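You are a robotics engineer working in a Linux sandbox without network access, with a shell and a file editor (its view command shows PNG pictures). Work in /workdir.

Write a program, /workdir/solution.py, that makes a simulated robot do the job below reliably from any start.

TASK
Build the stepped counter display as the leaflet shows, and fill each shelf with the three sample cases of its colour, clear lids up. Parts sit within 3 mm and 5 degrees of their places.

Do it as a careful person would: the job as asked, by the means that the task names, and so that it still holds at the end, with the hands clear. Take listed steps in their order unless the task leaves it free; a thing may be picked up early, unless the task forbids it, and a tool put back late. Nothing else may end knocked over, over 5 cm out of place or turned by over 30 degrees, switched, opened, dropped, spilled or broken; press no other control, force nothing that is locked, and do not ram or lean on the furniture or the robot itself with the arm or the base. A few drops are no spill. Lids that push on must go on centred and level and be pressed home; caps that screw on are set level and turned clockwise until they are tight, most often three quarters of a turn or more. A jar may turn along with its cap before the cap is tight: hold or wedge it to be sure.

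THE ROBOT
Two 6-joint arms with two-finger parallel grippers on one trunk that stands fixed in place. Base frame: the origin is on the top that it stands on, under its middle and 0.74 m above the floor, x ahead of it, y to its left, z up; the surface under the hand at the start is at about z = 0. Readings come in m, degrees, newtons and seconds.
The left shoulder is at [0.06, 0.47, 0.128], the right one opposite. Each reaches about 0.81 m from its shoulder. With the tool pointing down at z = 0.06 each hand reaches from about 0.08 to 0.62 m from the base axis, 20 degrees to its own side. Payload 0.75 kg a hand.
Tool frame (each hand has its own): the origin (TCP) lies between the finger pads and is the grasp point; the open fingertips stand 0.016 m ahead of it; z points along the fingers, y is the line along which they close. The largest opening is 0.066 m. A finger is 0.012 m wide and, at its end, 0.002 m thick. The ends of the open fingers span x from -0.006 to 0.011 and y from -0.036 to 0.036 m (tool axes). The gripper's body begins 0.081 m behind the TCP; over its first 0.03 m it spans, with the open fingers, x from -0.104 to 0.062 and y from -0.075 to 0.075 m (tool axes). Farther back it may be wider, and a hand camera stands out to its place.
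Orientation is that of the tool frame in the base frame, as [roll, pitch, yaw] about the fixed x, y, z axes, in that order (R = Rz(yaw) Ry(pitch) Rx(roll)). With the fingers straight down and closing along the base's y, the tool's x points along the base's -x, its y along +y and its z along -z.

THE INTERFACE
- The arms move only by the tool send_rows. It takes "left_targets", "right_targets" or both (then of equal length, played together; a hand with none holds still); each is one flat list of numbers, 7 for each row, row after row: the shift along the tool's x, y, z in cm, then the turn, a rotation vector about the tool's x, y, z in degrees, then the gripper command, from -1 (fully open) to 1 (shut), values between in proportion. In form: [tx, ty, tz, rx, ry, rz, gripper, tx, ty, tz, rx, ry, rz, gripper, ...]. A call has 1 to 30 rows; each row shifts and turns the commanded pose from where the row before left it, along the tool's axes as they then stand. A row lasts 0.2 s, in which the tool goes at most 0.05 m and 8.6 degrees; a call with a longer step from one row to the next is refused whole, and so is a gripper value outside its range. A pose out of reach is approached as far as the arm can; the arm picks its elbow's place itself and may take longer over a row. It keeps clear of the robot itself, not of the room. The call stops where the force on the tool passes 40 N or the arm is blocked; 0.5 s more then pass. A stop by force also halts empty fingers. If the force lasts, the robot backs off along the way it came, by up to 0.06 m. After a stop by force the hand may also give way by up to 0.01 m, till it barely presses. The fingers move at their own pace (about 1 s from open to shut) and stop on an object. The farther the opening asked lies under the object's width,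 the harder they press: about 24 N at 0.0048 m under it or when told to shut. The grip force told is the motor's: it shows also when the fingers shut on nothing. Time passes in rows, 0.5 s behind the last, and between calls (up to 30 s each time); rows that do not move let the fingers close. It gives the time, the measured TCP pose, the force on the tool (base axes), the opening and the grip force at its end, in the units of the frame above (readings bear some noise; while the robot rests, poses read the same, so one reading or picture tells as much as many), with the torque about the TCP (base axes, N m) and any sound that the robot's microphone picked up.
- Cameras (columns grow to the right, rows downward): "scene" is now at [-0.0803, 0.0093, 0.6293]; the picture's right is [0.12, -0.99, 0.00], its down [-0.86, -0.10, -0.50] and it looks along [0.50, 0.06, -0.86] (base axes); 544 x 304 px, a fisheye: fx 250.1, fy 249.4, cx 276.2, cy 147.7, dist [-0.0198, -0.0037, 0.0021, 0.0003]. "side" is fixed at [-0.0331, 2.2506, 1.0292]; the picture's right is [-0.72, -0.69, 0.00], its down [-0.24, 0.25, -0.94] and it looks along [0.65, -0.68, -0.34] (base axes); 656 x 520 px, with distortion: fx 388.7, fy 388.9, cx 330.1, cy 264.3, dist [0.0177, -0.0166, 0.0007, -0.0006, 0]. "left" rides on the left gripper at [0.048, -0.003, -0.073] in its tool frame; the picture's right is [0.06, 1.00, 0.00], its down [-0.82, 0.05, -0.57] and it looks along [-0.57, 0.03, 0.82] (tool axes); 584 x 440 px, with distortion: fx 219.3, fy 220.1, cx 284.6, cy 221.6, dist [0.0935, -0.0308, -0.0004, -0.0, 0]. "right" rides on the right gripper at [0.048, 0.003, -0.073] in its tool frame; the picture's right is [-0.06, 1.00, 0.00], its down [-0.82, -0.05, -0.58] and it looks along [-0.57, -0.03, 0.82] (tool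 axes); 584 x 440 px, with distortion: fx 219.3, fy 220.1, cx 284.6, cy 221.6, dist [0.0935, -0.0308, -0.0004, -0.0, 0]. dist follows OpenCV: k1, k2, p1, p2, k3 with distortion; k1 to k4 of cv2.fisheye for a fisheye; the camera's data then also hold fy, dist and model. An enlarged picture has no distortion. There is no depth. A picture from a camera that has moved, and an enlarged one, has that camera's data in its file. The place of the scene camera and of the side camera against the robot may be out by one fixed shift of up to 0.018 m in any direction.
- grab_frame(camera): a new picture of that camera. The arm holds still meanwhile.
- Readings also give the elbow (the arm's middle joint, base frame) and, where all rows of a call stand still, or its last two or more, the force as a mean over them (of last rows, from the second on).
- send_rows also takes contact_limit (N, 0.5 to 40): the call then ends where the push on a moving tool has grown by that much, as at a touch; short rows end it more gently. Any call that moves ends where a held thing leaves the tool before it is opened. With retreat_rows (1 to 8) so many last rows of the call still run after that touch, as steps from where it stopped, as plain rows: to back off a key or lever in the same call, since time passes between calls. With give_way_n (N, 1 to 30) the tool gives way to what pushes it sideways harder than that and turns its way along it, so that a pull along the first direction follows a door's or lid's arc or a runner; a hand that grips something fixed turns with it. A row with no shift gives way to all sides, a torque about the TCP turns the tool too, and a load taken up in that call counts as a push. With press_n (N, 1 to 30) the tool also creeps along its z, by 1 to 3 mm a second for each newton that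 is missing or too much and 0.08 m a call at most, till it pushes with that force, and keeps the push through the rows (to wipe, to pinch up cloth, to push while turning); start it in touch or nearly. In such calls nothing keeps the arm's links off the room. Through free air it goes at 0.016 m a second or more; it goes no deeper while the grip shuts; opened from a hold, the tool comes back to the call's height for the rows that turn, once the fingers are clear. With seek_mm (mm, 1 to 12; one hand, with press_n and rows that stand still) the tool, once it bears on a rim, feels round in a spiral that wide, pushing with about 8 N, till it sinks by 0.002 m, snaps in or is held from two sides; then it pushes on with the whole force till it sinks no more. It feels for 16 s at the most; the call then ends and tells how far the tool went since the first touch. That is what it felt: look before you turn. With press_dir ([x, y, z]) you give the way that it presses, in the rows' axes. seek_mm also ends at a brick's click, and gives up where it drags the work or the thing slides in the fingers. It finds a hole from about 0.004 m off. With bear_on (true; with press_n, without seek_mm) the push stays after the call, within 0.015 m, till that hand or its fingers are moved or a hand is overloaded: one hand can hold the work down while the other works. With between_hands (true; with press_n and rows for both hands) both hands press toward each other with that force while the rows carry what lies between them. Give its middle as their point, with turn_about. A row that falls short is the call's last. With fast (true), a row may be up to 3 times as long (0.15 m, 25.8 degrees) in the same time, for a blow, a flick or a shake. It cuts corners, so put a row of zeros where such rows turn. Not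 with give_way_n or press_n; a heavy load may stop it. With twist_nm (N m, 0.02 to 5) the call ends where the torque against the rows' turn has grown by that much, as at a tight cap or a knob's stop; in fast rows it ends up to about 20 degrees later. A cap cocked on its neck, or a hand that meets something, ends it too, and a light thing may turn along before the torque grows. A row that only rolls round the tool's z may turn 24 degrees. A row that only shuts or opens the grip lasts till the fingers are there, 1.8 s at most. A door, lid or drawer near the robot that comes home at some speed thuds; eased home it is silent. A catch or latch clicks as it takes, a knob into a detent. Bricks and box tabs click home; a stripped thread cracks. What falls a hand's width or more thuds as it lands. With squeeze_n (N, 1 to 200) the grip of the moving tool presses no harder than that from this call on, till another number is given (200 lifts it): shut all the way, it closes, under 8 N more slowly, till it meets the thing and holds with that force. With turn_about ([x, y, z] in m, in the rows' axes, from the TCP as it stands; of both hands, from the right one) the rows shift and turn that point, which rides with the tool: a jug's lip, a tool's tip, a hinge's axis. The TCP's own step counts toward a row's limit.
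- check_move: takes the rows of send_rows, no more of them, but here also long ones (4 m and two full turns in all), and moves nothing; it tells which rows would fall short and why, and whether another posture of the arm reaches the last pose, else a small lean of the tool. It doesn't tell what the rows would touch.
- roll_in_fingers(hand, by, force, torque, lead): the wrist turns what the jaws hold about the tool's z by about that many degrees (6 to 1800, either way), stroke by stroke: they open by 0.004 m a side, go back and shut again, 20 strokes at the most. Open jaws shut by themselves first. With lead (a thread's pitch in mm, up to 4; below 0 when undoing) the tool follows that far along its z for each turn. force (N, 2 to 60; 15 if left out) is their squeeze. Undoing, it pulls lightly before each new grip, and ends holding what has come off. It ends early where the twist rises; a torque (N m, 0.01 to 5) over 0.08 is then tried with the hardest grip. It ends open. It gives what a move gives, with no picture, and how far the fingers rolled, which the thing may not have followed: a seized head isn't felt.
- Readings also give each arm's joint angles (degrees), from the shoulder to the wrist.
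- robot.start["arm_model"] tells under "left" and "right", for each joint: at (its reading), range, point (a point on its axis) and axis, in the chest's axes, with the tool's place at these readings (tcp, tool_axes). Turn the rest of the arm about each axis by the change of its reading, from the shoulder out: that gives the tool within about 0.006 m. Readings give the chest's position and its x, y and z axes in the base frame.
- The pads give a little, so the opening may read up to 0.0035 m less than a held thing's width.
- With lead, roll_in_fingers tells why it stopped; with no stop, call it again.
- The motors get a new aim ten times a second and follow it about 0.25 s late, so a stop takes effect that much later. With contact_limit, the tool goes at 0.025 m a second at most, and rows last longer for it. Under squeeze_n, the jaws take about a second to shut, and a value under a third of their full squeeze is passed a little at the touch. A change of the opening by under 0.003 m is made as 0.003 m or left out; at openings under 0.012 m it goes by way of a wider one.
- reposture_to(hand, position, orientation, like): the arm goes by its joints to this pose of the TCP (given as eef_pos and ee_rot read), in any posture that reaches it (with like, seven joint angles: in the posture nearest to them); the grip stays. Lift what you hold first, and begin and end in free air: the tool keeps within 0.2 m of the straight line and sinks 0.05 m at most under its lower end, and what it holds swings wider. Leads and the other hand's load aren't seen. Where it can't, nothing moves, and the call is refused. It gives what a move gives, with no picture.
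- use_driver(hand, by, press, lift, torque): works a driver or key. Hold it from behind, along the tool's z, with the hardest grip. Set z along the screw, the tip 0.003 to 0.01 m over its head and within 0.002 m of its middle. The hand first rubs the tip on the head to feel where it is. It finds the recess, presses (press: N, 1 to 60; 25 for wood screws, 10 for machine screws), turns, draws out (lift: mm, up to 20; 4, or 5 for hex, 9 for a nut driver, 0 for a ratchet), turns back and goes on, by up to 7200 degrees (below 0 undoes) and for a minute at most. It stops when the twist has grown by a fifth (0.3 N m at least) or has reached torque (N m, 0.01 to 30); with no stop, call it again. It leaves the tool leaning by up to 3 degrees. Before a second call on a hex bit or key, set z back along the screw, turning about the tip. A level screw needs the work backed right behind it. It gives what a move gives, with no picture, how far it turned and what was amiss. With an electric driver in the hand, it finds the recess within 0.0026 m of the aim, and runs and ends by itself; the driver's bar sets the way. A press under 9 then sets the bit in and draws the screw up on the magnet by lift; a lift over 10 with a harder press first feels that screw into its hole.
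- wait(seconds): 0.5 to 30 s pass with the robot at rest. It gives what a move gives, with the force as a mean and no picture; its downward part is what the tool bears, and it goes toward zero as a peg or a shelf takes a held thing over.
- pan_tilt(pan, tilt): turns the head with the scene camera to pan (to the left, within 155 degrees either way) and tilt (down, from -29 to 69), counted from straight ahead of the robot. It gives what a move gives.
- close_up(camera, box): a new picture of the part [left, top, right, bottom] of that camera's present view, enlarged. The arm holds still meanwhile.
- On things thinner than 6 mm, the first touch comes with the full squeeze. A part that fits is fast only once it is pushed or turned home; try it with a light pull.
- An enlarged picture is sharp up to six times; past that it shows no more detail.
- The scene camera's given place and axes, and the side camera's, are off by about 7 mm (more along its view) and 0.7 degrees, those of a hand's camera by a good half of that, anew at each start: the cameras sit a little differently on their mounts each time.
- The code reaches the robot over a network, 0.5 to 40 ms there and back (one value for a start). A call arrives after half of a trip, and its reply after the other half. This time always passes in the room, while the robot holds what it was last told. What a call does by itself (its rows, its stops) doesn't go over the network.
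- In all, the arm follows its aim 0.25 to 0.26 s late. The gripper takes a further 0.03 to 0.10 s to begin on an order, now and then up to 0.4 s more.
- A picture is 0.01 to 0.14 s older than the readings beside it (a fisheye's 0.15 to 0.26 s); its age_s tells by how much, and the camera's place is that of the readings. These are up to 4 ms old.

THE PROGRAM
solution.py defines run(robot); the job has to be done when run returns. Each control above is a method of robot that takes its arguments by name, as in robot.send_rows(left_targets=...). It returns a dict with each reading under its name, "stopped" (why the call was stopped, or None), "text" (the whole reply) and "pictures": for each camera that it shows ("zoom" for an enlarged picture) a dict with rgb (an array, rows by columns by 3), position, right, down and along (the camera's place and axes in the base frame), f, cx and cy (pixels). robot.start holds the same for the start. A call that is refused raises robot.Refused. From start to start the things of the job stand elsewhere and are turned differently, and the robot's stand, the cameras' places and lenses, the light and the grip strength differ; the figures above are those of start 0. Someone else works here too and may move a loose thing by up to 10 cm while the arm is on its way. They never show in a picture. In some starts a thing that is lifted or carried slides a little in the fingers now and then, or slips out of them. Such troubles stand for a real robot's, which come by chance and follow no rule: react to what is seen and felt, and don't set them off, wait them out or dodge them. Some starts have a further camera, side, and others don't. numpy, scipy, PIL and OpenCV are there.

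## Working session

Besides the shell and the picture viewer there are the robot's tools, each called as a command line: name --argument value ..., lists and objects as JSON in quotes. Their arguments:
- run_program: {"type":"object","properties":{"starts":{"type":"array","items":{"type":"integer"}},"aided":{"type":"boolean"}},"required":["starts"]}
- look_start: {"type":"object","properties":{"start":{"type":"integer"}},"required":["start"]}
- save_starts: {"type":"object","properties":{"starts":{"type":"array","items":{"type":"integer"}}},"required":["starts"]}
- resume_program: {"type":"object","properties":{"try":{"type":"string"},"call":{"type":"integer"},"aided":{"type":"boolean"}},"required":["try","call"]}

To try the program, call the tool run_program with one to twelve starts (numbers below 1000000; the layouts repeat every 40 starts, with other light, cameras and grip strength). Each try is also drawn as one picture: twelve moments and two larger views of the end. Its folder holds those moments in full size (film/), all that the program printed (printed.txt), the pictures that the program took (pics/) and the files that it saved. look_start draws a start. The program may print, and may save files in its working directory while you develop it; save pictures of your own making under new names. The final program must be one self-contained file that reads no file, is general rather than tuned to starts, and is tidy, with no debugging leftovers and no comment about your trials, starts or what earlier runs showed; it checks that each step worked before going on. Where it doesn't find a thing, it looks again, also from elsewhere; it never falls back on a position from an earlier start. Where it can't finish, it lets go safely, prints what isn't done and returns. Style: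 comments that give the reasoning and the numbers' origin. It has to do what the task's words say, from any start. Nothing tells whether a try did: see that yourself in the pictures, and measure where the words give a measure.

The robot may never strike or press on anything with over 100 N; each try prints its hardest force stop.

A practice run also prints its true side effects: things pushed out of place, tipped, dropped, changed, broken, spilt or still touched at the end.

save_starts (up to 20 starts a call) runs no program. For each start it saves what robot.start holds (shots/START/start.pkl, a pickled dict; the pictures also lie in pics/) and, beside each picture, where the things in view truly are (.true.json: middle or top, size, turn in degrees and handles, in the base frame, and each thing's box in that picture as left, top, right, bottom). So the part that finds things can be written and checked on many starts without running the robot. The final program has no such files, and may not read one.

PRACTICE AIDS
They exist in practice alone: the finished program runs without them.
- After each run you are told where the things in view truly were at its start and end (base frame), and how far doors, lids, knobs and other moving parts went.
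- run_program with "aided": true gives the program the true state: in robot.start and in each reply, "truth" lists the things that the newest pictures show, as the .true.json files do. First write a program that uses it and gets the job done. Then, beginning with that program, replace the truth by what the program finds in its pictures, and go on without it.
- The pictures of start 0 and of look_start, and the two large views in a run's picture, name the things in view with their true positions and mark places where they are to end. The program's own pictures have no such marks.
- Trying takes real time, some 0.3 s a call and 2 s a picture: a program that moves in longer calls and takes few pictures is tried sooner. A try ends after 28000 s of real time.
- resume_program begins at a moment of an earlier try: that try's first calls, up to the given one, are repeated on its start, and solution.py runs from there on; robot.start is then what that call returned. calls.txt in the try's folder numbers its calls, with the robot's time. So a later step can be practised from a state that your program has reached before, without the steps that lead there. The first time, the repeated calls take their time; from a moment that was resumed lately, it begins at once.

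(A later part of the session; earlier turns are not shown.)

```bash
cd /workdir/src; cat a_geom.py b_chain.py c_vision.py
```

```text
from functools import cached_property
from itertools import combinations, product

import cv2
import numpy as np
from scipy.linalg import block_diag
from scipy.ndimage import gaussian_filter1d
from scipy.spatial import ConvexHull
from scipy.spatial.transform import Rotation

MM = 0.001
DEG = np.pi / 180
UP = np.array([0.0, 0.0, 1.0])


# ------------------------------------------------------------------ poses (4 x 4 matrices, metres)

def pose(at=(0, 0, 0), turn=None):
    T = np.eye(4)
    T[:3, 3] = at
    if turn is not None:
        T[:3, :3] = turn
    return T


def rot(axis, degrees):
    c, s = np.cos(degrees * DEG), np.sin(degrees * DEG)
    return np.array({'x': [[1, 0, 0], [0, c, -s], [0, s, c]],
                     'y': [[c, 0, s], [0, 1, 0], [-s, 0, c]],
                     'z': [[c, -s, 0], [s, c, 0], [0, 0, 1]]}[axis], float)


def flat(x, y, z, yaw):
    """The pose of a thing that stands level."""
    return pose((x, y, z), rot('z', yaw))


def inv(T):
    return pose(-T[:3, :3].T @ T[:3, 3], T[:3, :3].T)


def carry(T, points):
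    return np.asarray(points, float) @ T[:3, :3].T + T[:3, 3]


def from_step(step):
    return pose(step[:3], Rotation.from_rotvec(step[3:]).as_matrix())


def to_step(T):
    return np.r_[T[:3, 3], Rotation.from_matrix(T[:3, :3]).as_rotvec()]


def shifted(T, by):
    return pose(T[:3, 3] + by, T[:3, :3])


def yaw_of(T):
    return np.arctan2(T[1, 0], T[0, 0]) / DEG


def tilt_of(T):
    return np.arccos(np.clip(T[2, 2], -1, 1)) / DEG


def wrap(degrees, period=360):
    return (degrees + period / 2) % period - period / 2


def norm(v):
    return np.linalg.norm(v, axis=-1)


def unit(v):
    v = np.asarray(v, float)
    return v / np.maximum(norm(v), 1e-12)[..., None]


def gap(A, B):
    """Distance in mm and angle in degrees between two poses."""
    step = to_step(inv(A) @ B)
    return norm(step[:3]) / MM, norm(step[3:]) / DEG


def spread(xyz_mm, turn_degrees):
    """Standard deviations of a pose along and about its own axes."""
    return np.r_[np.broadcast_to(xyz_mm, 3) * MM, np.broadcast_to(turn_degrees, 3) * DEG] + 1e-7


def log(*words):
    with open('log.txt', 'a') as file:
        print(*words, file=file)


def show(T):
    return (to_step(T) / [MM, MM, MM, DEG, DEG, DEG]).round(1).tolist()
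from a_geom import *


# ------------------------------------------------------------------ an arm's joints

DOWN = rot('y', 180)  # the tool's axes with the fingers straight down
TIP = np.array([4.5, 0, 16]) * MM  # middle of the fingertips in the tool frame


def grasp(tip, heading, lean):
    """The tool's pose with its fingertips at tip (mm), leaning toward the heading and closing across it.

    With a positive lean the hand's camera hangs under the fingers, with a negative one it stands above them.
    """
    turn = rot('z', heading) @ rot('y', -lean) @ DOWN
    return pose(np.array(tip) * MM - turn @ TIP, turn)


class Chain:
    """Waist, shoulder, elbow, forearm roll, wrist pitch, wrist roll (degrees); lengths from robot.start['arm_model']."""
    UPPER, FORE, HAND = np.array([0.05955, 0, 0.3]), 0.3, 0.1998
    CRANK = np.arctan2(UPPER[0], UPPER[2]) / DEG  # the elbow's angle when the arm is straight
    RANGE = np.array([[-173, -102, 14, -173, -103, -173], [173, 69, 176, 173, 124, 173]])
    # Where work is planned: inside that range, and away from the straight elbow and wrist, which steer poorly.
    LOW, HIGH = np.array([-120, -90, 25, -150, 12, -172]), np.array([120, 68, 165, 150, 123, 172])

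    def __init__(self, side):
        self.shoulder = np.array([0.06, 0.47 * side, 0.128])

    def links(self, q):
        """The poses of the upper arm, the forearm, the wrist and the tool."""
        upper = pose(self.shoulder, rot('z', q[0]) @ rot('y', q[1]))
        fore = upper @ pose(self.UPPER, rot('y', q[2]))
        wrist = fore @ pose((0, 0, self.FORE), rot('z', q[3]) @ rot('y', q[4]))
        return upper, fore, wrist, wrist @ pose((0, 0, self.HAND), rot('z', q[5]))

    def tool(self, q):
        return self.links(q)[3]

    def joints(self, T):
        """The angles that bring the tool to T, or as near as the arm's length lets it."""
        wrist = T[:3, 3] - T[:3, 2] * self.HAND - self.shoulder
        upper = norm(self.UPPER)
        cosine = np.clip((wrist @ wrist - upper ** 2 - self.FORE ** 2) / (2 * upper * self.FORE), -1, 1)
        bend = np.arccos(cosine)
        slope = np.arctan2(norm(wrist[:2]), wrist[2]) - np.arctan2(self.FORE * np.sin(bend), upper + self.FORE * cosine)
        waist = np.arctan2(wrist[1], wrist[0])
        M = (rot('z', waist / DEG) @ rot('y', (slope + bend) / DEG)).T @ T[:3, :3]
        return np.array([waist, slope - self.CRANK * DEG, bend + self.CRANK * DEG, np.arctan2(M[1, 2], M[0, 2]),
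                         np.arccos(np.clip(M[2, 2], -1, 1)), np.arctan2(M[2, 1], -M[2, 0])]) / DEG

    def slack(self, q):
        """How many degrees the nearest joint has left."""
        return min((q - self.LOW).min(), (self.HIGH - q).min())

    def between(self, start, end, step_mm, step_degrees):
        """Postures from start to end, so close that the tool makes no larger steps than these."""
        count = 1
        while True:
            postures = np.linspace(start, end, count + 1)
            poses = [self.tool(q) for q in postures]
            worst = max(max(np.divide(gap(a, b), (step_mm, step_degrees))) for a, b in zip(poses, poses[1:]))
            if worst <= 1:
                return list(postures[1:])
            count = int(count * worst) + 1

    def raised(self, T, height):
        """T at that height, drawn in toward the shoulder so that the elbow stays bent: a straight arm hangs low."""
        least = np.clip(self.joints(T)[2] - 8, self.LOW[2] + 8, 42)
        T = shifted(T, UP * (height - T[2, 3]))
        while self.joints(T)[2] < least:
            T = shifted(T, unit((self.shoulder - T[:3, 3]) * (1, 1, 0)) * 2 * MM)
        return self.tool(self.joints(T).clip(*self.RANGE))
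from a_geom import *


# ------------------------------------------------------------------ fitting edge models to pictures

# Range of hue (degrees) and least saturation after white balance. Wood (27 to 39) and yellow (41 to 50) lie close,
# so shapes have to tell them apart; shadows are warm, so these two need more saturation.
HUES = {'wood': (18, 44, 0.26), 'yellow': (38, 62, 0.26), 'pink': (-48, 4, 0.16), 'teal': (148, 196, 0.16),
        'blue': (198, 238, 0.2)}
# Weights on red, green and blue that sum to zero: grey gives 0, the named colour a large value.
TINT = {'wood': np.array([1, 0, -1]), 'pink': np.array([1, -1, 0]),
        'teal': np.array([-1, 0.7, 0.3]), 'yellow': np.array([0.5, 0.5, -1]), 'blue': np.array([-1, 0, 1])}


def rounded(half_x, half_y, radius=0.0):
    """The corners of a rectangle, counter-clockwise; a rounded corner is drawn as three chords."""
    return np.array([[sx * (half_x - radius) + radius * np.cos(a), sy * (half_y - radius) + radius * np.sin(a)]
                     for k, (sx, sy) in enumerate([(1, 1), (-1, 1), (-1, -1), (1, -1)])
                     for a in ((np.array([0, 30, 60, 90]) + 90 * k) * DEG if radius else [0])])


class Solid:
    """A convex piece: its planes, its corners, and dots along its edges for testing clearance."""

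    def __init__(self, corners, clear):
        hull = ConvexHull(corners)
        self.corners, self.clear = corners, clear
        self.planes = np.unique(hull.equations.round(7), axis=0)
        self.middle = corners.mean(0)
        self.radius = norm(corners - self.middle).max()
        on = np.abs(corners @ self.planes[:, :3].T + self.planes[:, 3]) < 1e-6
        self.dots = np.concatenate([np.linspace(corners[i], corners[j], int(norm(corners[i] - corners[j]) / (6 * MM)) + 2)
                                    for i, j in combinations(range(len(corners)), 2) if (on[i] & on[j]).sum() > 1])

    def distance(self, points):
        """From each point to the surface, below 0 inside; near corners it errs on the short side."""
        return (points @ self.planes[:, :3].T + self.planes[:, 3]).max(1)


class Shape:
    """The edges that a camera can find on a thing, and the convex solids that it is made of. Given in mm.

    An edge may name the side on which the thing's colour shows stronger (a lit top face against a side
    face or the background). That tells apart edges which run close together.
    """

    def __init__(self, turns=1):
        self.edges, self.rich_side = np.zeros((0, 2, 3)), np.zeros((0, 3))
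        self.solids = []
        self.alike = [flat(0, 0, 0, 360 * k / turns) for k in range(turns)]  # the turns that change nothing

    def line(self, a, b, rich=(0, 0, 0)):
        self.edges = np.r_[self.edges, np.array([[a, b]], float) * MM]
        self.rich_side = np.r_[self.rich_side, [unit(rich)]]

    def ring(self, half_x, half_y, z, rich=None, radius=0.0, at=(0, 0)):
        """A level rectangle. rich: 'in', 'out' or 'up'."""
        points = np.insert(rounded(half_x, half_y, radius) + at, 2, z, axis=1)
        for a, b in zip(points, np.roll(points, -1, 0)):
            inward = np.cross(UP, b - a)
            self.line(a, b, {'in': inward, 'out': -inward, 'up': UP, None: 0 * UP}[rich])

    def posts(self, half_x, half_y, low, high):
        for x, y in rounded(half_x, half_y):
            self.line((x, y, low), (x, y, high))

    def box(self, xs, ys, zs):
        self.hull(list(product(xs, ys, zs)))

    def hull(self, corners, clear=False):
        self.solids.append(Solid(np.array(corners, float) * MM, clear))

    @cached_property
    def corners(self):
        return np.concatenate([solid.corners for solid in self.solids])

    @cached_property
    def middle(self):
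        return (self.corners.min(0) + self.corners.max(0)) / 2

    @cached_property
    def radius(self):
        return norm(self.corners - self.middle).max()

    @cached_property
    def painted(self):
        """Dots where the thing has its colour: throughout the solids that are not clear."""
        low, high = self.corners.min(0), self.corners.max(0)
        dots = np.stack(np.meshgrid(*np.linspace(low, high, 23)[1::2].T), -1).reshape(-1, 3)
        return dots[np.min([solid.distance(dots) for solid in self.solids if not solid.clear], 0) < 0]


class Body:
    """A thing, a hand or a camera: its pose on its parent (None: in the base frame), and its shape."""

    def __init__(self, name, shape=None, local=None, parent=None, colour=None):
        self.name, self.shape, self.parent, self.colour = name, shape, parent, colour
        self.local = np.eye(4) if local is None else local
        self.seat = None  # a part's true place on its parent, once it is fitted

    @property
    def T(self):
        return self.local if self.parent is None else self.parent.T @ self.local

    @property
    def askew(self):
        """Whether it is a part that lies anyhow on another thing: not on a seat, or not yet known to be."""
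        return bool(self.colour and self.parent and self.parent.shape) and self.seat is None

    def put(self, T, parent=None):
        self.parent = parent
        self.local = T if parent is None else inv(parent.T) @ T

    def rides_on(self, other):
        return self is other or (self.parent is not None and self.parent.rides_on(other))


def camera_pose(picture):
    axes = Rotation.from_matrix(np.c_[picture['right'], picture['down'], picture['along']])
    return pose(picture['position'], axes.as_matrix())


def box_around(points, lens, aspect, least):
    """The box in a camera's plain picture that takes in the points (given in the camera's frame)."""
    across = norm(points[:, :2]) + 1e-9
    angle = np.arctan2(across, points[:, 2]).clip(0, 1.1)
    radius = angle if lens.get('model') == 'fisheye' else np.tan(angle)
    radius = radius * (1 + lens['dist'][0] * radius.clip(0, 1) ** 2)
    size = np.array(lens['rgb'].shape[1::-1])
    pixels = (points[:, :2] * (radius / across * lens['f'])[:, None] + (lens['cx'], lens['cy'])).clip(0, size)
    low, high = pixels.min(0), pixels.max(0)
    half = np.minimum(max(*((high - low) / (1, aspect)), least) * np.array([1, aspect]), size) / 2
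    middle = ((low + high) / 2).clip(half, size - half)
    return np.r_[middle - half, middle + half].round().astype(int).tolist()


def white_of(pixels):
    """The light's colour from pixels that are mostly table, which is a light grey."""
    brightness = pixels.sum(-1)
    white = np.median(pixels[brightness >= np.percentile(brightness, 60)], 0)
    return white / 150


class View:
    """A picture without distortion, and the camera that took it (x right, y down, z along)."""

    def __init__(self, picture, camera, white=(1, 1, 1)):
        self.camera = camera
        self.rgb = (picture['rgb'] / np.asarray(white)).astype(np.float32)
        self.f, self.centre = picture['f'], np.array([picture['cx'], picture['cy']])
        self.size = np.array(self.rgb.shape[1::-1])
        # In the logarithm a shadow changes no edge's contrast; the 20 keeps the grain of dark places down.
        self.log = np.log(self.rgb + 20)
        self.blurred = {}

    def project(self, points):
        local = carry(inv(self.camera.T), points)
        return local[..., :2] / np.maximum(local[..., 2:], 1e-4) * self.f + self.centre

    def rays(self, pixels):
        xy = (np.asarray(pixels, float) - self.centre) / self.f
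        return np.concatenate([xy, np.ones_like(xy[..., :1])], -1) @ self.camera.T[:3, :3].T

    def sample(self, image, pixels):
        pixels = pixels.astype(np.float32)
        return cv2.remap(image, pixels[..., 0], pixels[..., 1], cv2.INTER_LINEAR, borderMode=cv2.BORDER_REPLICATE)

    def on_level(self, pixel, z):
        """The point at height z that a pixel shows."""
        eye, ray = self.camera.T[:3, 3], self.rays(pixel)
        return eye + ray * (z - eye[2]) / np.minimum(ray[..., 2:], -1e-3)

    def shows(self, points):
        pixels = self.project(points)
        return ((pixels > 0) & (pixels < self.size)).all()

    @cached_property
    def hsv(self):
        return cv2.split(cv2.cvtColor(cv2.GaussianBlur(self.rgb, (0, 0), 1.0), cv2.COLOR_RGB2HSV))

    def coloured(self, colour):
        """The pixels of that colour."""
        hue, saturation, value = self.hsv
        low, high, least = HUES[colour]
        return ((hue - low) % 360 < high - low) & (saturation * value > least * value + 2) & (value > 20)

    def covered(self, bodies, grow=0):
        """The pixels that the bodies cover."""
        mask = np.zeros(self.rgb.shape[:2], np.uint8)
        for body in bodies:
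            for solid in body.shape.solids:
                corners = carry(body.T, solid.corners)
                if carry(inv(self.camera.T), corners)[:, 2].min() > 0.005:
                    cv2.fillConvexPoly(mask, cv2.convexHull(self.project(corners).round().astype(np.int32)), 1)
        return cv2.dilate(mask, np.ones((2 * grow + 1, 2 * grow + 1))) > 0

    @cached_property
< truncated lines 367-402 >
...   rate = (eye - points[near]) @ normals.T
                cross = -outside / np.where(np.abs(rate) < 1e-9, 1e-9, rate)
                enter = np.where(rate <= -1e-9, cross, 0).max(1).clip(0)
                blocked[near] = enter < np.where(rate > -1e-9, cross, 1).min(1)
    return blocked


def clearance(movers, obstacles, enough):
    """The least distance between two sets of bodies, below 0 where they overlap; at most enough."""
    def placed(bodies):
        solids = [(body.T, solid) for body in bodies for solid in body.shape.solids]
        return solids, np.reshape([carry(T, s.middle) for T, s in solids], (-1, 3)), np.array([s.radius for _, s in solids])

    (ours, here, size), (theirs, there, bulk) = placed(movers), placed(obstacles)
    apart = norm(here[:, None] - there) - size[:, None] - bulk
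    for i, j in np.argwhere(apart < enough):
        (A, a), (B, b) = ours[i], theirs[j]
        across = inv(B) @ A
        if (carry(across, a.corners) @ b.planes[:, :3].T + b.planes[:, 3]).min(0).max() < enough:
            enough = min(enough, b.distance(carry(across, a.dots)).min(), a.distance(carry(inv(across), b.dots)).min())
    return enough


class Pieces:
    """The short pieces of one body's edges that a view should show."""
    LENGTH = 16  # pixels

    def __init__(self, view, body, blockers, border=4):
        self.view, self.body = view, body
        eye = view.camera.T
        ends = carry(body.T, body.shape.edges)
        along = np.linspace(0, 1, 9)[:, None]
        probes = ends[:, None, 0] * (1 - along) + ends[:, None, 1] * along
        depth = carry(inv(eye), probes)[..., 2].clip(0.04).min(1)
        count = np.ceil(norm(ends[:, 1] - ends[:, 0]) * view.f / depth / self.LENGTH).astype(int).clip(1, 60)
        self.edge = np.repeat(np.arange(len(count)), count)
        self.share = 1 / count[self.edge]
        self.part = (np.arange(len(self.edge)) - (np.cumsum(count) - count)[self.edge] + 0.5) * self.share
        self.place(body.shape.edges)
        points, reach = carry(body.T, self.points), self.half @ body.T[:3, :3].T
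        pixels = view.project(points)
        keep = (carry(inv(eye), points)[:, 2] > 0.02) & (pixels > border).all(1) & (pixels < view.size - border).all(1)
        keep &= norm(view.project(points + reach) - pixels) > 1.5
        ends = np.concatenate([(points + side * reach)[keep] for side in (-0.7, 0.7)])
        keep[keep] = ~hidden(ends, view.camera, blockers).reshape(2, -1).any(0)
        self.edge, self.part, self.share = self.edge[keep], self.part[keep], self.share[keep]
        self.place(body.shape.edges)

    def place(self, edges):
        a, b = edges[self.edge, 0], edges[self.edge, 1]
        self.points, self.half = a + (b - a) * self.part[:, None], (b - a) * self.share[:, None] / 2

    def pixels(self):
        return self.view.project(carry(self.body.T, self.points))

    def aim(self):
        self.origin = self.pixels()
        self.reach = self.view.project(carry(self.body.T, self.points + self.half)) - self.origin
        self.normal = unit(self.reach)[:, ::-1] * [1, -1]
        self.kind = np.round(np.arctan2(*self.normal.T[::-1]) / DEG / 15).astype(int) % 12  # which edge map it is on
        self.length = np.minimum(2 * norm(self.reach) / self.LENGTH, 1)

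    def scan(self, width):
        """Finds the steps of colour across each piece, to a fraction of a pixel."""
        self.aim()
        across = np.arange(-width - 4, width + 5)
        line = self.origin[:, None] + self.normal[:, None] * across[:, None]
        profile = np.mean([self.view.sample(self.view.log, line + t * self.reach[:, None])
                           for t in np.linspace(-0.8, 0.8, 9)], 0)
        step = norm(gaussian_filter1d(profile, 1.0, axis=1, order=1))
        before, here, after = step[:, 2:-4], step[:, 3:-3], step[:, 4:-2]
        self.offsets = across[3:-3] + 0.5 * (before - after) / np.minimum(before - 2 * here + after, -1e-9)
        # A crisp edge stands out from its flanks; the soft edge of a shadow does not.
        crisp = here - 0.5 * np.minimum(step[:, :-6], step[:, 6:])
        peak = (here >= before) & (here > after)
        self.clarity = np.where(peak, crisp ** 2 / (crisp ** 2 + 0.014 ** 2), 0)
        self.offsets = np.where(peak, self.offsets, 1e3)
        if self.body.colour:
            rich = self.body.shape.rich_side[self.edge] * MM
            side = ((self.view.project(carry(self.body.T, self.points + rich)) - self.origin) * self.normal).sum(1)
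            rise = gaussian_filter1d(np.exp(profile) @ TINT[self.body.colour], 1.0, axis=1, order=1)[:, 3:-3]
            self.clarity[rise * side[:, None] < -1e-3] *= 0.15

    def match(self, tolerance):
        """For each piece the way to the likeliest step, and how much that counts."""
        miss = self.offsets - ((self.pixels() - self.origin) * self.normal).sum(1)[:, None]
        merit = self.clarity * np.exp(-0.5 * (miss / tolerance) ** 2)
        best = (np.arange(len(miss)), merit.argmax(1))
        return np.where(merit[best] > 1e-4, miss[best], 0), merit[best] * self.length

    def motions(self, free):
        """The pieces in the camera's frame, and how they move there with each free pose: pieces x 3 x (6 a pose)."""
        eye = self.view.camera.T
        points = carry(self.body.T, self.points)
        motions = np.zeros((len(points), 3, 6 * len(free)))
        for k, node in enumerate(free):
            sign = self.body.rides_on(node) - self.view.camera.rides_on(node)
            if sign:
                shift = sign * eye[:3, :3].T @ node.T[:3, :3]
                motions[..., 6 * k:6 * k + 3] = shift
                motions[..., 6 * k + 3:6 * k + 6] = np.cross(carry(inv(node.T), points)[:, None], shift)
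        return carry(inv(eye), points), motions

    def slopes(self, free):
        """How the pieces move in the picture with each free pose."""
        points, motions = self.motions(free)
        x, y, z = points.T
        return np.stack([np.c_[1 / z, 0 * z, -x / z ** 2], np.c_[0 * z, 1 / z, -y / z ** 2]], 1) * self.view.f @ motions

    def scorer(self, free, thinning):
        """A function that tells, for many steps of the free poses at once, about how many pieces would lie on an edge."""
        self.aim()
        view = self.view
        points, motions, kinds, lengths = (column[::thinning] for column in (*self.motions(free), self.kind, self.length))

        def score(steps, blur):
            maps = view.blurred_maps(blur)
            x, y, z = np.moveaxis(np.float32(points[..., None]) + np.float32(motions) @ np.float32(steps.T), 1, 0)
            scale = np.float32(view.f / 2) / np.maximum(z, 0.01)
            u, v = ((a * scale + np.float32(centre / 2 + 1.5)).astype(np.int32).clip(0, size - 1)
                    for a, centre, size in zip((x, y), view.centre, maps.shape[:0:-1]))
            return 3 * thinning * lengths @ maps[kinds[:, None], v, u]  # the maps are about a third on an edge
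        return score


class Fit:
    """Moves the free bodies till the edges of the given ones lie on the edges in the views.

    sights: (view, bodies) pairs. free: {body: spread of its pose as it is believed now}; a spread is six standard
    deviations or a root of their covariance.
    """
    NOISE = 1.0  # pixels; more than the grain gives, as the errors along an edge are not independent

    def __init__(self, sights, free, blockers):
        self.sights, self.free, self.blockers = sights, list(free), blockers
        self.believed = self.state()
        self.weight = np.linalg.inv(block_diag(*(s @ s.T if s.ndim > 1 else np.diag(s ** 2) for s in free.values())))
        self.pieces = []

    def state(self):
        return [node.local for node in self.free]

    def restore(self, state):
        for node, local in zip(self.free, state):
            node.local = local

    def drift(self):
        return np.concatenate([to_step(inv(a) @ b) for a, b in zip(self.believed, self.state())])

    def cut(self, sights, border=4):
        pieces = [Pieces(view, body, self.blockers, border) for view, bodies in sights for body in bodies
                  if len(body.shape.edges)]
        return [p for p in pieces if len(p.points)]

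    def solve(self, rows, misses, weights):
        normal = self.weight.copy()
        pull = -self.weight @ self.drift()
        for row, miss, weight in zip(rows, misses, weights):
            normal += (row.T * weight) @ row
            pull += (row.T * weight) @ miss
        steps = np.linalg.solve(normal, pull).reshape(-1, 6)
        self.restore([local @ from_step(step) for local, step in zip(self.state(), steps)])

    def refine(self, stages=((8, 3.5), (5, 1.8), (3, 1.0)), sights=None):
        for width, tolerance in stages:
            self.pieces = self.cut(sights or self.sights)
            for p in self.pieces:
                p.scan(width)
            rows = [np.einsum('ni,nij->nj', p.normal, p.slopes(self.free)) for p in self.pieces]
            for _ in range(5):
                found = [p.match(tolerance) for p in self.pieces]
                self.solve(rows, [m for m, _ in found], [w / (self.NOISE * tolerance) ** 2 for _, w in found])
        return self

    def tally(self, *bodies):
        """How much edge (in pieces) was found where it should be, and how much should be there, of these bodies or all."""
        pieces = [p for p in self.pieces if not bodies or p.body in bodies]
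        return sum(p.match(1.0)[1].sum() for p in pieces), sum(p.length.sum() for p in pieces)

    def quality(self, *bodies):
        found, expected = self.tally(*bodies)
        return found / (expected + 3)

    def merit(self, factor=1):
        """Edge that shows counts for the present poses; edge that does not, and the way from the belief, against."""
        found, expected = self.tally()
        return factor * (found - 0.2 * expected) - 0.5 * self.drift() @ self.weight @ self.drift()

    def search(self, view, bodies, radius, starts=None, paint=None, judge=lambda: 1, keep=5):
        """For a first guess that is up to radius pixels off: from each start, slides the edges over the
        picture; then refines the best few matches and keeps the one that shows the most edge.

        paint: how well each pixel suits the last of the bodies. judge: a factor on a refined match's merit.
        """
        r = int(radius) // 2
        maps = [np.pad(m, 2 * r + 2) for m in view.edge_maps]
        if paint is not None:
            paint = np.pad(paint[::2, ::2].astype(np.float32), 2 * r + 2)

        def window(image, pixel):
            u, v = (np.round(pixel.clip(-2 * r, view.size + 2 * r) / 2).astype(int) + r + 2).tolist()
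            return image[v:v + 2 * r + 1, u:u + 2 * r + 1]

        guesses = []
        for start in starts or [self.state()]:
            self.restore(start)
            pieces = self.cut([(view, bodies)], border=-r)
            if not pieces:
                continue
            for p in pieces:
                p.aim()
            pixels, kinds, lengths = (np.concatenate([getattr(p, a) for p in pieces]) for a in ('origin', 'kind', 'length'))
            score = sum((window(maps[kind], pixel) - 0.04) * length for pixel, kind, length in zip(pixels, kinds, lengths))
            if paint is not None:
                dots = view.project(carry(bodies[-1].T, bodies[-1].shape.painted))
                score *= 0.1 + np.mean([window(paint, dot) for dot in dots[::len(dots) // 30 + 1]], 0)
            peaks = np.argwhere(score == cv2.dilate(score, np.ones((5, 5))))
            for v, u in peaks[np.argsort(-score[tuple(peaks.T)])[:keep]]:
                guesses.append((score[v, u], start, pieces, pixels + 2 * np.array([u - r, v - r])))
        results, tried = [(-np.inf, self.believed, self.believed)], []
        for _, start, pieces, target in sorted(guesses, key=lambda guess: -guess[0])[:5 * keep]:
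            self.believed = start
            self.restore(start)
            for _ in range(3):
                rows = np.concatenate([p.slopes(self.free) for p in pieces]).reshape(2 * len(target), -1)
                miss = target - np.concatenate([p.pixels() for p in pieces])
                self.solve([rows], [miss.ravel()], [np.full(miss.size, 2.0 / len(target))])
            outline = np.concatenate([view.project(carry(body.T, body.shape.corners)) for body in bodies])
            if any(np.median(norm(outline - other)) < 4 for other in tried):
                continue
            tried.append(outline)
            self.refine(((12, 5.0), (8, 3.0), (4, 1.3)), [(view, bodies)])
            results.append((self.merit(judge()), start, self.state()))
            if len(tried) == keep:
                break
        _, self.believed, best = max(results, key=lambda result: result[0])
        self.restore(best)
        return self

    def hunt(self, keep=8):
        """For a first guess as rough as its spread: scores many random poses on the edge maps, lets the
        best climb by ever smaller random steps, refines the few highest and keeps the one with the most edge."""
        pieces = self.cut(self.sights, border=-10)
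        self.results = []
        if not pieces:
            return self
        thinning = sum(len(p.points) for p in pieces) // 400 + 1
        scorers = [p.scorer(self.free, thinning) for p in pieces]
        slopes = np.concatenate([p.slopes(self.free) for p in pieces])
        stiffness = np.einsum('nij,nik->jk', slopes, slopes) / len(slopes)
        random, count = np.random.default_rng(0), len(self.weight)
        steps = np.zeros((1, count))
        # Pixels that a step moves the edges by, blur of the maps, tries from each pose, poses kept.
        for stride, blur, tries, kept in ((999, 3, 16000, 150), (5, 2, 40, 100), (3, 1, 40, 60), (2, 0, 40, 40), (1, 0, 40, 40)):
            scatter = np.linalg.inv(self.weight + stiffness / stride ** 2)
            moves = np.r_[random.multivariate_normal(np.zeros(count), scatter, tries - 1), np.zeros((1, count))]
            tried = (steps[:, None] + moves).reshape(-1, count)
            scores = sum(score(tried, blur) for score in scorers) - 0.3 * (tried @ self.weight * tried).sum(1)
            best = scores.reshape(-1, tries).argmax(1) + tries * np.arange(len(steps)) if len(steps) > 1 else np.arange(tries)
            steps = tried[best[np.argsort(-scores[best])[:kept]]]
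        start, chosen, results = self.state(), [], []
        for step in [np.zeros(count), *steps]:
            if len(chosen) < keep and all((step - other) @ stiffness @ (step - other) > 6 for other in chosen):
                chosen.append(step)
                self.restore([local @ from_step(s) for local, s in zip(start, step.reshape(-1, 6))])
                results.append((self.refine(((6, 2.5), (4, 1.3))).merit(), self.state()))
        self.results = [round(float(results[0][0])), round(float(max(r[0] for r in results)))]
        self.restore(max(results, key=lambda result: result[0])[1])
        return self
```

```bash
cd /workdir/src; sed -n 195,238p c_vision.py; cat d_shapes.py
```

```text
        return cv2.dilate(mask, np.ones((2 * grow + 1, 2 * grow + 1))) > 0

    @cached_property
    def edge_maps(self):
        """For 12 directions, at half size: how clearly (0 to 1) an edge of that direction passes near each pixel."""
        soft = cv2.GaussianBlur(self.log, (0, 0), 1.3)
        gx, gy = cv2.Sobel(soft, -1, 1, 0) / 8, cv2.Sobel(soft, -1, 0, 1) / 8
        a, b = (cv2.GaussianBlur(m.sum(2), (0, 0), 1.2) for m in (gx * gx - gy * gy, 2 * gx * gy))
        size, angle = np.hypot(a, b) ** 0.5, np.arctan2(b, a)
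        size /= size + 0.02 + cv2.GaussianBlur(size, (0, 0), 6)
        return [cv2.GaussianBlur(np.float32(size * np.exp(8 * (np.cos(angle - k * np.pi / 6) - 1))), (0, 0), 1.5)[::2, ::2]
                for k in range(12)]

    def blurred_maps(self, blur):
        """The edge maps blurred by so many of their pixels, inside a rim of zeros."""
        if blur not in self.blurred:
            self.blurred[blur] = np.array([np.pad(cv2.GaussianBlur(m, (0, 0), blur + 0.1) * (1 + blur / 2), 1)
                                           for m in self.edge_maps])
        return self.blurred[blur]


def hidden(points, camera, bodies):
    """Which of the points one of the bodies hides from the camera; the hand that carries it hides none."""
    blocked, eye = np.zeros(len(points), bool), camera.T[:3, 3]
    reach = norm(points - eye)
    rays = (points - eye) / reach[:, None]
    for body in (body for body in bodies if not camera.rides_on(body)):
        T = body.T
        solids = [solid for solid in body.shape.solids if not solid.clear]
        middles = carry(T, [solid.middle for solid in solids]) - eye
        along = (rays @ middles.T).clip(0, reach[:, None])
        aside = (middles ** 2).sum(1) - 2 * along * (rays @ middles.T) + along ** 2
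        for solid, near in zip(solids, (aside < np.array([solid.radius for solid in solids]) ** 2).T):
            near &= ~blocked
            if near.any():
                normals = solid.planes[:, :3] @ T[:3, :3].T
                # The solids count as 0.15 mm smaller, so that none hides its own edges.
                outside = (points[near] - T[:3, 3]) @ normals.T + solid.planes[:, 3] + 0.15 * MM
                rate = (eye - points[near]) @ normals.T
                cross = -outside / np.where(np.abs(rate) < 1e-9, 1e-9, rate)
                enter = np.where(rate <= -1e-9, cross, 0).max(1).clip(0)
                blocked[near] = enter < np.where(rate > -1e-9, cross, 1).min(1)
    return blocked

from c_vision import *


# ------------------------------------------------------------------ the things (mm, measured in enlarged pictures)

CHEEK_Y = 88  # grooves and slots lie this far from the middle
BOARD, RIDGE = 9, 21  # heights of the plinth's board and of the ridges that hold the grooves
STEPS = {'pink': (60, 24), 'teal': (8, 46), 'yellow': (-44, 68)}  # the leaflet's order; tab's x and tread's height
POCKETS, POCKET_FLOOR, SHELF_TOP = (54, -54, 0), 4, 9.9  # the middle one is filled last
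FORK_X, FORK_FLOOR, TONGUE = -77, 82, 10
TRAY_FLOOR = 4
WORN = 0.35  # the wooden parts' edges are rounded, so they show this much lower


def plinth_shape():
    """x runs along the grooves."""
    s = Shape(turns=2)
    s.ring(96, 103, 0)
    s.ring(96, 103, BOARD - 2 * WORN, 'in')
    s.posts(96, 103, 0, BOARD)
    s.box((-96, 96), (-103, 103), (0, BOARD - 2 * WORN))
    for y in (-CHEEK_Y, CHEEK_Y):
        s.ring(92.7, 9.4, BOARD, 'out', 6.5, (0, y))
        s.ring(92.7, 9.3, RIDGE - WORN, 'in', 6.5, (0, y))
        s.ring(88.4, 4.9, RIDGE - WORN, None, 0, (0, y))
        s.ring(86.4, 3.25, 18.4, 'out', 0, (0, y))
        for k in (-1, 1):
            wall = [(3.25, BOARD), (3.25, 18.4), (4.9, RIDGE - WORN), (9.3, RIDGE - WORN), (9.3, BOARD)]
            s.hull([(x, y + k * w, z) for x in (-88, 88) for w, z in wall])
            s.hull([(k * x, y + m * w, z) for m in (-1, 1) for x, w in ((88.4, 8.8), (92.7, 3.9)) for z in (BOARD, RIDGE - WORN)])
    return s


def cheek_shape():
    """x points to the low end."""
    s = Shape()
    outline = [(-86, 0), (86, 0)]
    for x, tread in STEPS.values():
        tread -= WORN
        tab = [(x + 8.8, tread), (x + 8.8, tread + 7), (x + 7.1, tread + 10),
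               (x - 7.1, tread + 10), (x - 8.8, tread + 7), (x - 8.8, tread)]
        outline += [(x + 26, tread), *tab, (x - 26, tread)]
        s.box((-86, x + 26), (-3, 3), (0, tread))
        s.hull([(a, y, z) for a, z in tab for y in (-3, 3)])
    s.box((-86, -70), (-3, 3), (0, FORK_FLOOR))
    for k, end in ((1, -70), (-1, -86)):
        prong = [(end, 102 - WORN), (FORK_X + k * 3.65, 102 - WORN), (FORK_X + k * 2.55, 99), (FORK_X + k * 2.55, FORK_FLOOR)]
        outline += prong[::k]
        s.hull([(x, y, z) for x, z in prong + [(end, FORK_FLOOR)] for y in (-3, 3)])
    for (x, z), (x2, z2) in zip(outline, outline[1:] + outline[:1]):
        s.line((x, -3, z), (x, 3, z))
        for y in (-3, 3):
            s.line((x, y, z), (x2, y, z2), (0, -y * (z == z2 > 0), 0))
    return s


def shelf_shape():
    """y runs along the shelf."""
    s = Shape(turns=2)
    s.ring(24, 100, 0, 'up')
    s.ring(24, 100, SHELF_TOP, 'in')
    s.posts(24, 100, 0, SHELF_TOP)
    s.box((-24, 24), (-100, 100), (0, POCKET_FLOOR))
    for y in POCKETS:
        s.ring(18.2, 18.2, SHELF_TOP, 'out', 0, (0, y))
        s.ring(18.2, 18.2, POCKET_FLOOR, None, 0, (0, y))
    for k in (-1, 1):
        s.ring(9.5, 3.55, SHELF_TOP, 'out', 0, (0, k * (CHEEK_Y + 0.1)))
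        s.box((k * 18.2, k * 24), (-100, 100), (0, SHELF_TOP))
        s.box((-24, 24), (k * 18.2, k * 35.8), (0, SHELF_TOP))
        s.box((-24, 24), (k * 72.2, k * 100), (0, SHELF_TOP))
    return s


def case_shape():
    """A coloured base under a clear lid, each 9 high and bevelled at its outer face."""
    s = Shape(turns=4)
    for half, z, rich in ((17.5, 2.2, 'up'), (17.5, 9, 'in'), (16.4, 9, 'out'), (17.5, 16, None), (15.5, 18, None)):
        s.ring(half, half, z, rich, half - 12.65)
    corners = [(a * x, b * y) for a in (-1, 1) for b in (-1, 1) for x, y in ((17.5, 14.5), (14.5, 17.5))]
    s.hull([(x, y, z) for x, y in corners for z in (0, 9)])
    s.hull([(x, y, z) for x, y in corners for z in (9, 18)], clear=True)
    return s


def header_shape():
    """y runs along the sign, which is printed on both faces. Its tongue goes between the cheeks."""
    s = Shape(turns=2)
    tongue = [(-84.2, TONGUE), (-84.2, 3), (-82.5, 0), (82.5, 0), (84.2, 3), (84.2, TONGUE)]
    top = list(rounded(100, 37.5, 7.4)[:8] + (0, 37.5))
    rim, panel = np.array(top + [(-100, TONGUE)] + tongue + [(100, TONGUE)]), rounded(90, 24.3) + (0, 46.3)
    for x, outline in product((-2, 2), (rim, panel)):
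        for a, b in zip(outline, np.roll(outline, -1, 0)):
            s.line((x, *a), (x, *b), np.cross((1, 0, 0), (0, *(b - a))) * (outline is panel))
    s.hull([(x, y, z) for y, z in rim[[0, 3, 4, 7, 8, -1]] for x in (-2, 2)])
    s.hull([(x, y, z) for y, z in tongue for x in (-2, 2)])
    s.painted = np.array(list(product((0,), range(-84, 85, 8), range(36, 65, 4)))) * MM
    return s


def tray_shape(half_y):
    s = Shape(turns=2)
    s.ring(140, half_y, 0, None, 12)
    s.ring(138.5, half_y - 1.5, 10, None, 10.5)
    s.box((-140, 140), (-half_y, half_y), (0, TRAY_FLOOR))
    for k in (-1, 1):
        s.box((k * 136, k * 140), (-half_y, half_y), (0, 10))
        s.box((-140, 140), (k * (half_y - 4), k * half_y), (0, 10))
    return s


def easel_shape():
    """The leaflet's stand: a board that leans back from its foot line, on a plate, with two props."""
    s = Shape()
    s.line((-152, -210, 263), (-152, 210, 263))
    s.line((0, -210, 3), (0, 210, 3))
    s.line((-192.5, -210, 2), (-192.5, 210, 2))
    for k in (-1, 1):
        s.line((0, k * 210, 3), (-152, k * 210, 263))
        s.line((0, k * 210, 2), (-192.5, k * 210, 2))
        s.line((-180, k * 127.3, 2), (-120, k * 127.3, 205))
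    s.hull([(x - d, y, z) for x, z in ((0, 3), (-152, 263)) for y in (-210, 210) for d in (0, 2)])
    return s


def holder_shape(half_x, half_y, height):
    """The slotted block on a tray in which a cheek or the header stands at first."""
    s = Shape()
    s.ring(half_x, half_y, 0, None, 5)
    s.ring(half_x, half_y, height, None, 5)
    s.box((-half_x, half_x), (-half_y, half_y), (0, height))
    return s


def finger_shape(side):
    """One finger in the tool frame with the grip shut: a wedge that widens from its tip to its carriage.

    Its edges are the three that outline it in the hand's camera, fitted to that camera's pictures.
    """
    s = Shape()
    near, far = (9.55, side * 0.25, 16), (-0.55, side * 0.25, 16)
    s.line(near, far)
    s.line(far, (-12.2, side * 3.2, -19))
    s.line((10.15, side * 2.2, 13), (16.6, side * 15.95, -19))
    s.hull([(x, side * y, 16 - back) for back in (0, 60, 73) for x in (-0.8 - 0.33 * back, 9.5 + 0.28 * back)
            for y in (0.08 * back, min(1 + 0.44 * back, 27.5))])
    s.box((-19, 24), (side * 2, side * 27.5), (-78, -57))
    return s


def hand_shape():
    """Slide rail, camera, camera bracket and motor housing in the tool frame."""
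    s = Shape()
    s.box((-20, 25), (-75, 75), (-103, -78))
    s.box((36, 62), (-24, 24), (-92, -74))
    s.box((-104, 60), (-25, 25), (-140, -98))
    s.box((-30, 30), (-30, 30), (-215, -98))
    return s


def upper_arm_shape():
    s = Shape()
    s.box((-24, 24), (-50, 50), (-30, 315))
    s.box((-24, 85), (-42, 42), (275, 325))
    return s


def forearm_shape():
    s = Shape()
    s.box((-24, 24), (-46, 46), (-25, 200))
    s.box((-24, 24), (-32, 32), (200, 325))
    return s


def block_shape(xs, ys, zs):
    s = Shape()
    s.box(xs, ys, zs)
    return s
```

```bash
cd /workdir/src; cat e_arm.py
```

```text
from b_chain import *
from d_shapes import *


# ------------------------------------------------------------------ an arm

OPEN = 66  # mm


class Trouble(Exception):
    """A step did not go as planned; the caller looks again and tries anew."""


class Lost(Trouble):
    def __init__(self, thing):
        super().__init__(f'the {thing.name} is not where it was')
        self.thing = thing


class BadHold(Trouble):
    """The held part has to be set down and taken anew."""


class Figure:
    """The solids of an arm, for telling what it hides and what it would touch."""

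    def __init__(self, chain, parent=None):
        self.chain = chain
        self.hand = Body('hand', hand_shape(), parent=parent)
        self.fingers = [Body('finger', finger_shape(side), parent=self.hand) for side in (-1, 1)]
        self.links = [Body('upper arm', upper_arm_shape()), Body('forearm', forearm_shape())]
        self.gripper = [self.hand] + self.fingers
        self.bodies = self.gripper + self.links

    def follow(self, opening):
        """Sets fingers and links to go with the hand's pose."""
        for finger, side in zip(self.fingers, (-1, 1)):
            finger.local = pose((0, side * opening / 2 * MM, 0))
        for link, T in zip(self.links, self.chain.links(self.chain.joints(self.hand.T))):
            link.local = T


class Bias:
    """By how much a hand's true pose is off from its reading: a shift and a turn about the TCP, in base axes.

    A few fixed causes explain it to about 1 mm and 0.3 degrees, and each look with the hand's camera tells of
    them: where the shoulder is as the scene camera has it, where the hand's camera is, and the joints' zeros.
    """
    SHOULDER = np.diag([10, 10, 5]) * MM
    SCATTER = spread(1.5, 0.4)

    def __init__(self, chain):
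        self.chain, self.looks = chain, []
        self.causes, self.normal = np.zeros(14), np.eye(14)
        self.rest = 0  # what the last look found beyond these causes; it holds only near there

    def slopes(self, read):
        """The bias that each cause gives when it is of the usual size."""
        upper, fore, wrist, _ = self.chain.links(self.chain.joints(read))
        shifts = [*self.SHOULDER, *(2 * MM * read[:3, :3].T)]
        turns = [((1, 0, 0), upper, 0.5), ((0, 1, 0), upper, 0.5), (UP, upper, 1.5), (upper[:3, 1], upper, 0.8),
                 (fore[:3, 1], fore, 0.8), (fore[:3, 2], wrist, 3), (wrist[:3, 1], wrist, 1.8), (wrist[:3, 2], wrist, 3)]
        return np.transpose([np.r_[shift, 0, 0, 0] for shift in shifts] + [
            np.r_[np.cross(axis, (read - link)[:3, 3]), axis] * degrees * DEG for axis, link, degrees in turns])

    def true(self, read):
        bias = from_step(self.slopes(read) @ self.causes + self.rest)
        return pose(read[:3, 3] + bias[:3, 3], bias[:3, :3] @ read[:3, :3])

    def read(self, true):
        read = true
        for _ in range(3):
            read = read @ inv(self.true(read)) @ true
        return read

    def learn(self, read, true):
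        """Takes in a look. One that does not agree with the others gets little weight."""
        bias = to_step(pose((true - read)[:3, 3], true[:3, :3] @ read[:3, :3].T))
        self.looks.append(np.c_[self.slopes(read), bias] / self.SCATTER[:, None])
        looks, trust = np.array(self.looks), np.ones(len(self.looks))
        for _ in range(4):
            sums = np.einsum('n,nij,nik->jk', trust, looks, looks)
            self.normal = np.eye(14) + sums[:-1, :-1]
            self.causes = np.linalg.solve(self.normal, sums[:-1, -1])
            trust = 1 / (1 + (norm(looks @ np.r_[self.causes, -1]) / 3) ** 4)
        self.rest = bias - self.slopes(read) @ self.causes

    def doubt(self, read):
        """The spread of the hand's pose, in its own axes, before it has looked from there."""
        slopes = np.kron(np.eye(2), read[:3, :3].T) @ self.slopes(read)
        return np.linalg.cholesky(slopes @ np.linalg.solve(self.normal, slopes.T) + np.diag(spread(3, 1) ** 2))


class Arm:
    """Moves a hand to true poses.

    Three poses differ: the command, the reading (which trails the command, as the joints are soft) and
    the true pose (which is off from the reading by a bias that the hand's camera measures).
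    """

    def __init__(self, robot, name):
        self.robot, self.name = robot, name
        self.side = 1 if name == 'left' else -1
        self.motors, self.chain = Chain(self.side), Chain(self.side)  # for commands and readings; for true poses
        self.bias = Bias(self.motors)
        self.reading = Body('reading')
        self.figure, self.ghost = Figure(self.chain, self.reading), Figure(self.chain)
        self.hand = self.figure.hand
        self.parking = pose((0.33, 0.5 if name == 'left' else -0.42, 0.27), DOWN)  # beside the work, short of the wall
        self.parked = Figure(self.chain, Body('parking', local=self.parking))
        self.parked.follow(OPEN)
        self.pads = Body('pads', local=pose(TIP), parent=self.hand)  # a held thing rides on these
        self.held, self.origin, self.asked = None, None, OPEN  # origin: where the held thing was taken, and off what
        self.note(robot.start)
        self.command = self.reading.T
        self.lens = robot.start['pictures'][name]
        self.lens_pose = inv(self.reading.T) @ camera_pose(self.lens)
        self.mount = Body('camera mount', local=pose(self.lens_pose[:3, 3]), parent=self.hand)
        self.white = None

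    def note(self, reply):
        turn = Rotation.from_euler('xyz', reply[self.name + '_ee_rot'], degrees=True).as_matrix()
        self.reading.local = pose(reply[self.name + '_eef_pos'], turn)
        self.hand.put(self.bias.true(self.reading.T), self.reading)
        self.opening = reply[self.name + '_gripper_width'] / MM
        self.figure.follow(self.opening)

    @property
    def at_work(self):
        return gap(self.hand.T, self.parking)[0] > 40

    def remember_bias(self):
        self.bias.learn(self.reading.T, self.hand.T)
        self.chain.shoulder = self.motors.shoulder + Bias.SHOULDER @ self.bias.causes[:3]

    def joints_for(self, T):
        """What the joints read when the hand is truly at T."""
        return self.motors.joints(self.bias.read(T))

    def slack(self, T):
        return self.motors.slack(self.motors.joints(T @ inv(self.bias.true(T)) @ T))

    def lag(self, q, way=0):
        """By how much the joints stand past their aim: gravity pulls them on, friction holds them back on their way."""
        elbow_out = norm((self.motors.links(q)[1][:3, 3] - self.motors.shoulder)[:2])
        sag = np.array([0, 0.62 + 3.1 * elbow_out, 0.4, 0, 0.2, 0])
        friction = np.array([0.15, 0.45 + 1.6 * elbow_out, 0.4, 0.2, 0.2, 0.1])
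        return sag - friction * np.tanh(np.asarray(way) / 0.3)

    def follow(self, poses, lead=0, step_mm=25):
        """Takes the hand through these true poses without feedback. lead: degrees to add against a load."""
        q, stops = self.motors.joints(self.reading.T), []
        for T in poses:
            onward = self.joints_for(T)
            if np.abs(onward - q).max() > 0.1:
                stops += [stop - self.lag(stop, onward - q) + lead for stop in (q, onward)]
            q = onward
        self.swing(stops or [q - self.lag(q)], step_mm)

    def rise(self, by):
        """Lifts the hand by so many mm, at first straight up."""
        T = self.hand.T
        self.follow([shifted(T, UP * 0.4 * by * MM), self.chain.raised(T, T[2, 3] + by * MM)], step_mm=7)

    def descend(self, T):
        """From well above T, first comes over it and then goes straight down."""
        if self.hand.T[2, 3] - T[2, 3] > 0.015:
            self.follow([self.chain.raised(T, self.hand.T[2, 3] - 0.003), T], step_mm=10)

    def relax(self):
        """Takes away any push, so that the hand does not spring aside when it lets go."""
        self.follow([])

    def reposture(self, T):
        """Moves by the joints, after which the command is known exactly."""
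        angles = Rotation.from_matrix(T[:3, :3]).as_euler('xyz', degrees=True)
        self.note(self.robot.reposture_to(hand=self.name, position=T[:3, 3].tolist(), orientation=angles.tolist()))
        self.command = T

    def play(self, poses, step_mm=45, step_degrees=8):
        """Commands these poses, one a row; a longer step than given is split."""
        grip = float(np.clip(1 - 2 * self.asked / OPEN, -1, 1))
        rows = []
        for T in poses:
            way, start = to_step(inv(self.command) @ T), self.command
            count = int(max(np.divide(gap(start, T), (step_mm, step_degrees)))) + 1
            for k in range(count):
                onward = start @ from_step(way * (k + 1) / count)
                step, self.command = to_step(inv(self.command) @ onward), onward
                rows.append([*(step[:3] * 100), *(step[3:] / DEG), grip])
        for first in range(0, len(rows), 30):
            reply = self.robot.send_rows(**{self.name + '_targets': np.ravel(rows[first:first + 30]).tolist()})
            self.note(reply)
            # A row that falls short ends the call, too.
            why = reply['stopped'] or ('out of reach' in reply['text'] and 'a pose is out of reach')
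            if why:
                self.reposture(self.reading.T)
                raise Trouble(f'the {self.name} arm stopped: {why}')

    def line(self, T, step_mm=10):
        """Moves the command straight to T."""
        self.play([T], step_mm, 4)

    def push(self, by, step_mm=10):
        """Shifts the command by so many mm."""
        self.line(shifted(self.command, np.array(by) * MM), step_mm)

    def swing(self, stops, step_mm=25):
        """Moves the command by the joints through these postures."""
        poses, q = [], self.motors.joints(self.command)
        for stop in np.clip(stops, *Chain.RANGE):
            poses += [self.motors.tool(between) for between in self.motors.between(q, stop, step_mm, 6)]
            q = stop
        self.play(poses)

    def grip(self, opening):
        self.asked = opening
        self.play([self.command])

    def feels(self, width):
        """Whether the shut fingers hold something that wide; their pads give by a millimetre or more."""
        return max(width - 4.5, width / 3) < self.opening < width + 2.5

    def correct(self, body, goal, near_degrees):
        """One correction of the command toward the goal for a body that rides on the hand.

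        Turns shake the joints, so there is none while the angle is good enough.
        """
        at = body.T[:3, 3]
        by = 0.75 * (goal[:3, 3] - at)
        askew = gap(body.T, goal)[1] > near_degrees
        turn = Rotation.from_matrix(goal[:3, :3] @ body.T[:3, :3].T) ** (0.85 * askew)
        lever = self.hand.T[:3, 3] - at
        self.line(pose(self.command[:3, 3] + by + turn.apply(lever) - lever, turn.as_matrix() @ self.command[:3, :3]))

    def steer(self, goal, near_mm=1.0, near_degrees=1.0, tries=8, body=None, upright=0.5):
        """Corrects till the hand, or a body on it, is at the goal, and tells whether it got there.

        A miss in height counts less (upright), as the shoulder's friction is the greatest.
        """
        body = body or self.hand
        for _ in range(tries):
            log('  steer', show(inv(goal) @ body.T))
            if norm((goal[:3, 3] - body.T[:3, 3]) * (1, 1, upright)) < near_mm * MM and gap(body.T, goal)[1] < near_degrees:
                return True
            self.correct(body, goal, near_degrees)
        return False

    def room(self, T, opening, obstacles, enough, load=None):
        """The clearance (mm) of the arm with its hand at T. load: a held shape and its pose in the hand."""
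        self.ghost.hand.local = T
        self.ghost.follow(opening)
        carried = [Body('load', *load, parent=self.ghost.hand)] if load else []
        return clearance(self.ghost.bodies + carried, obstacles, enough * MM) / MM
```

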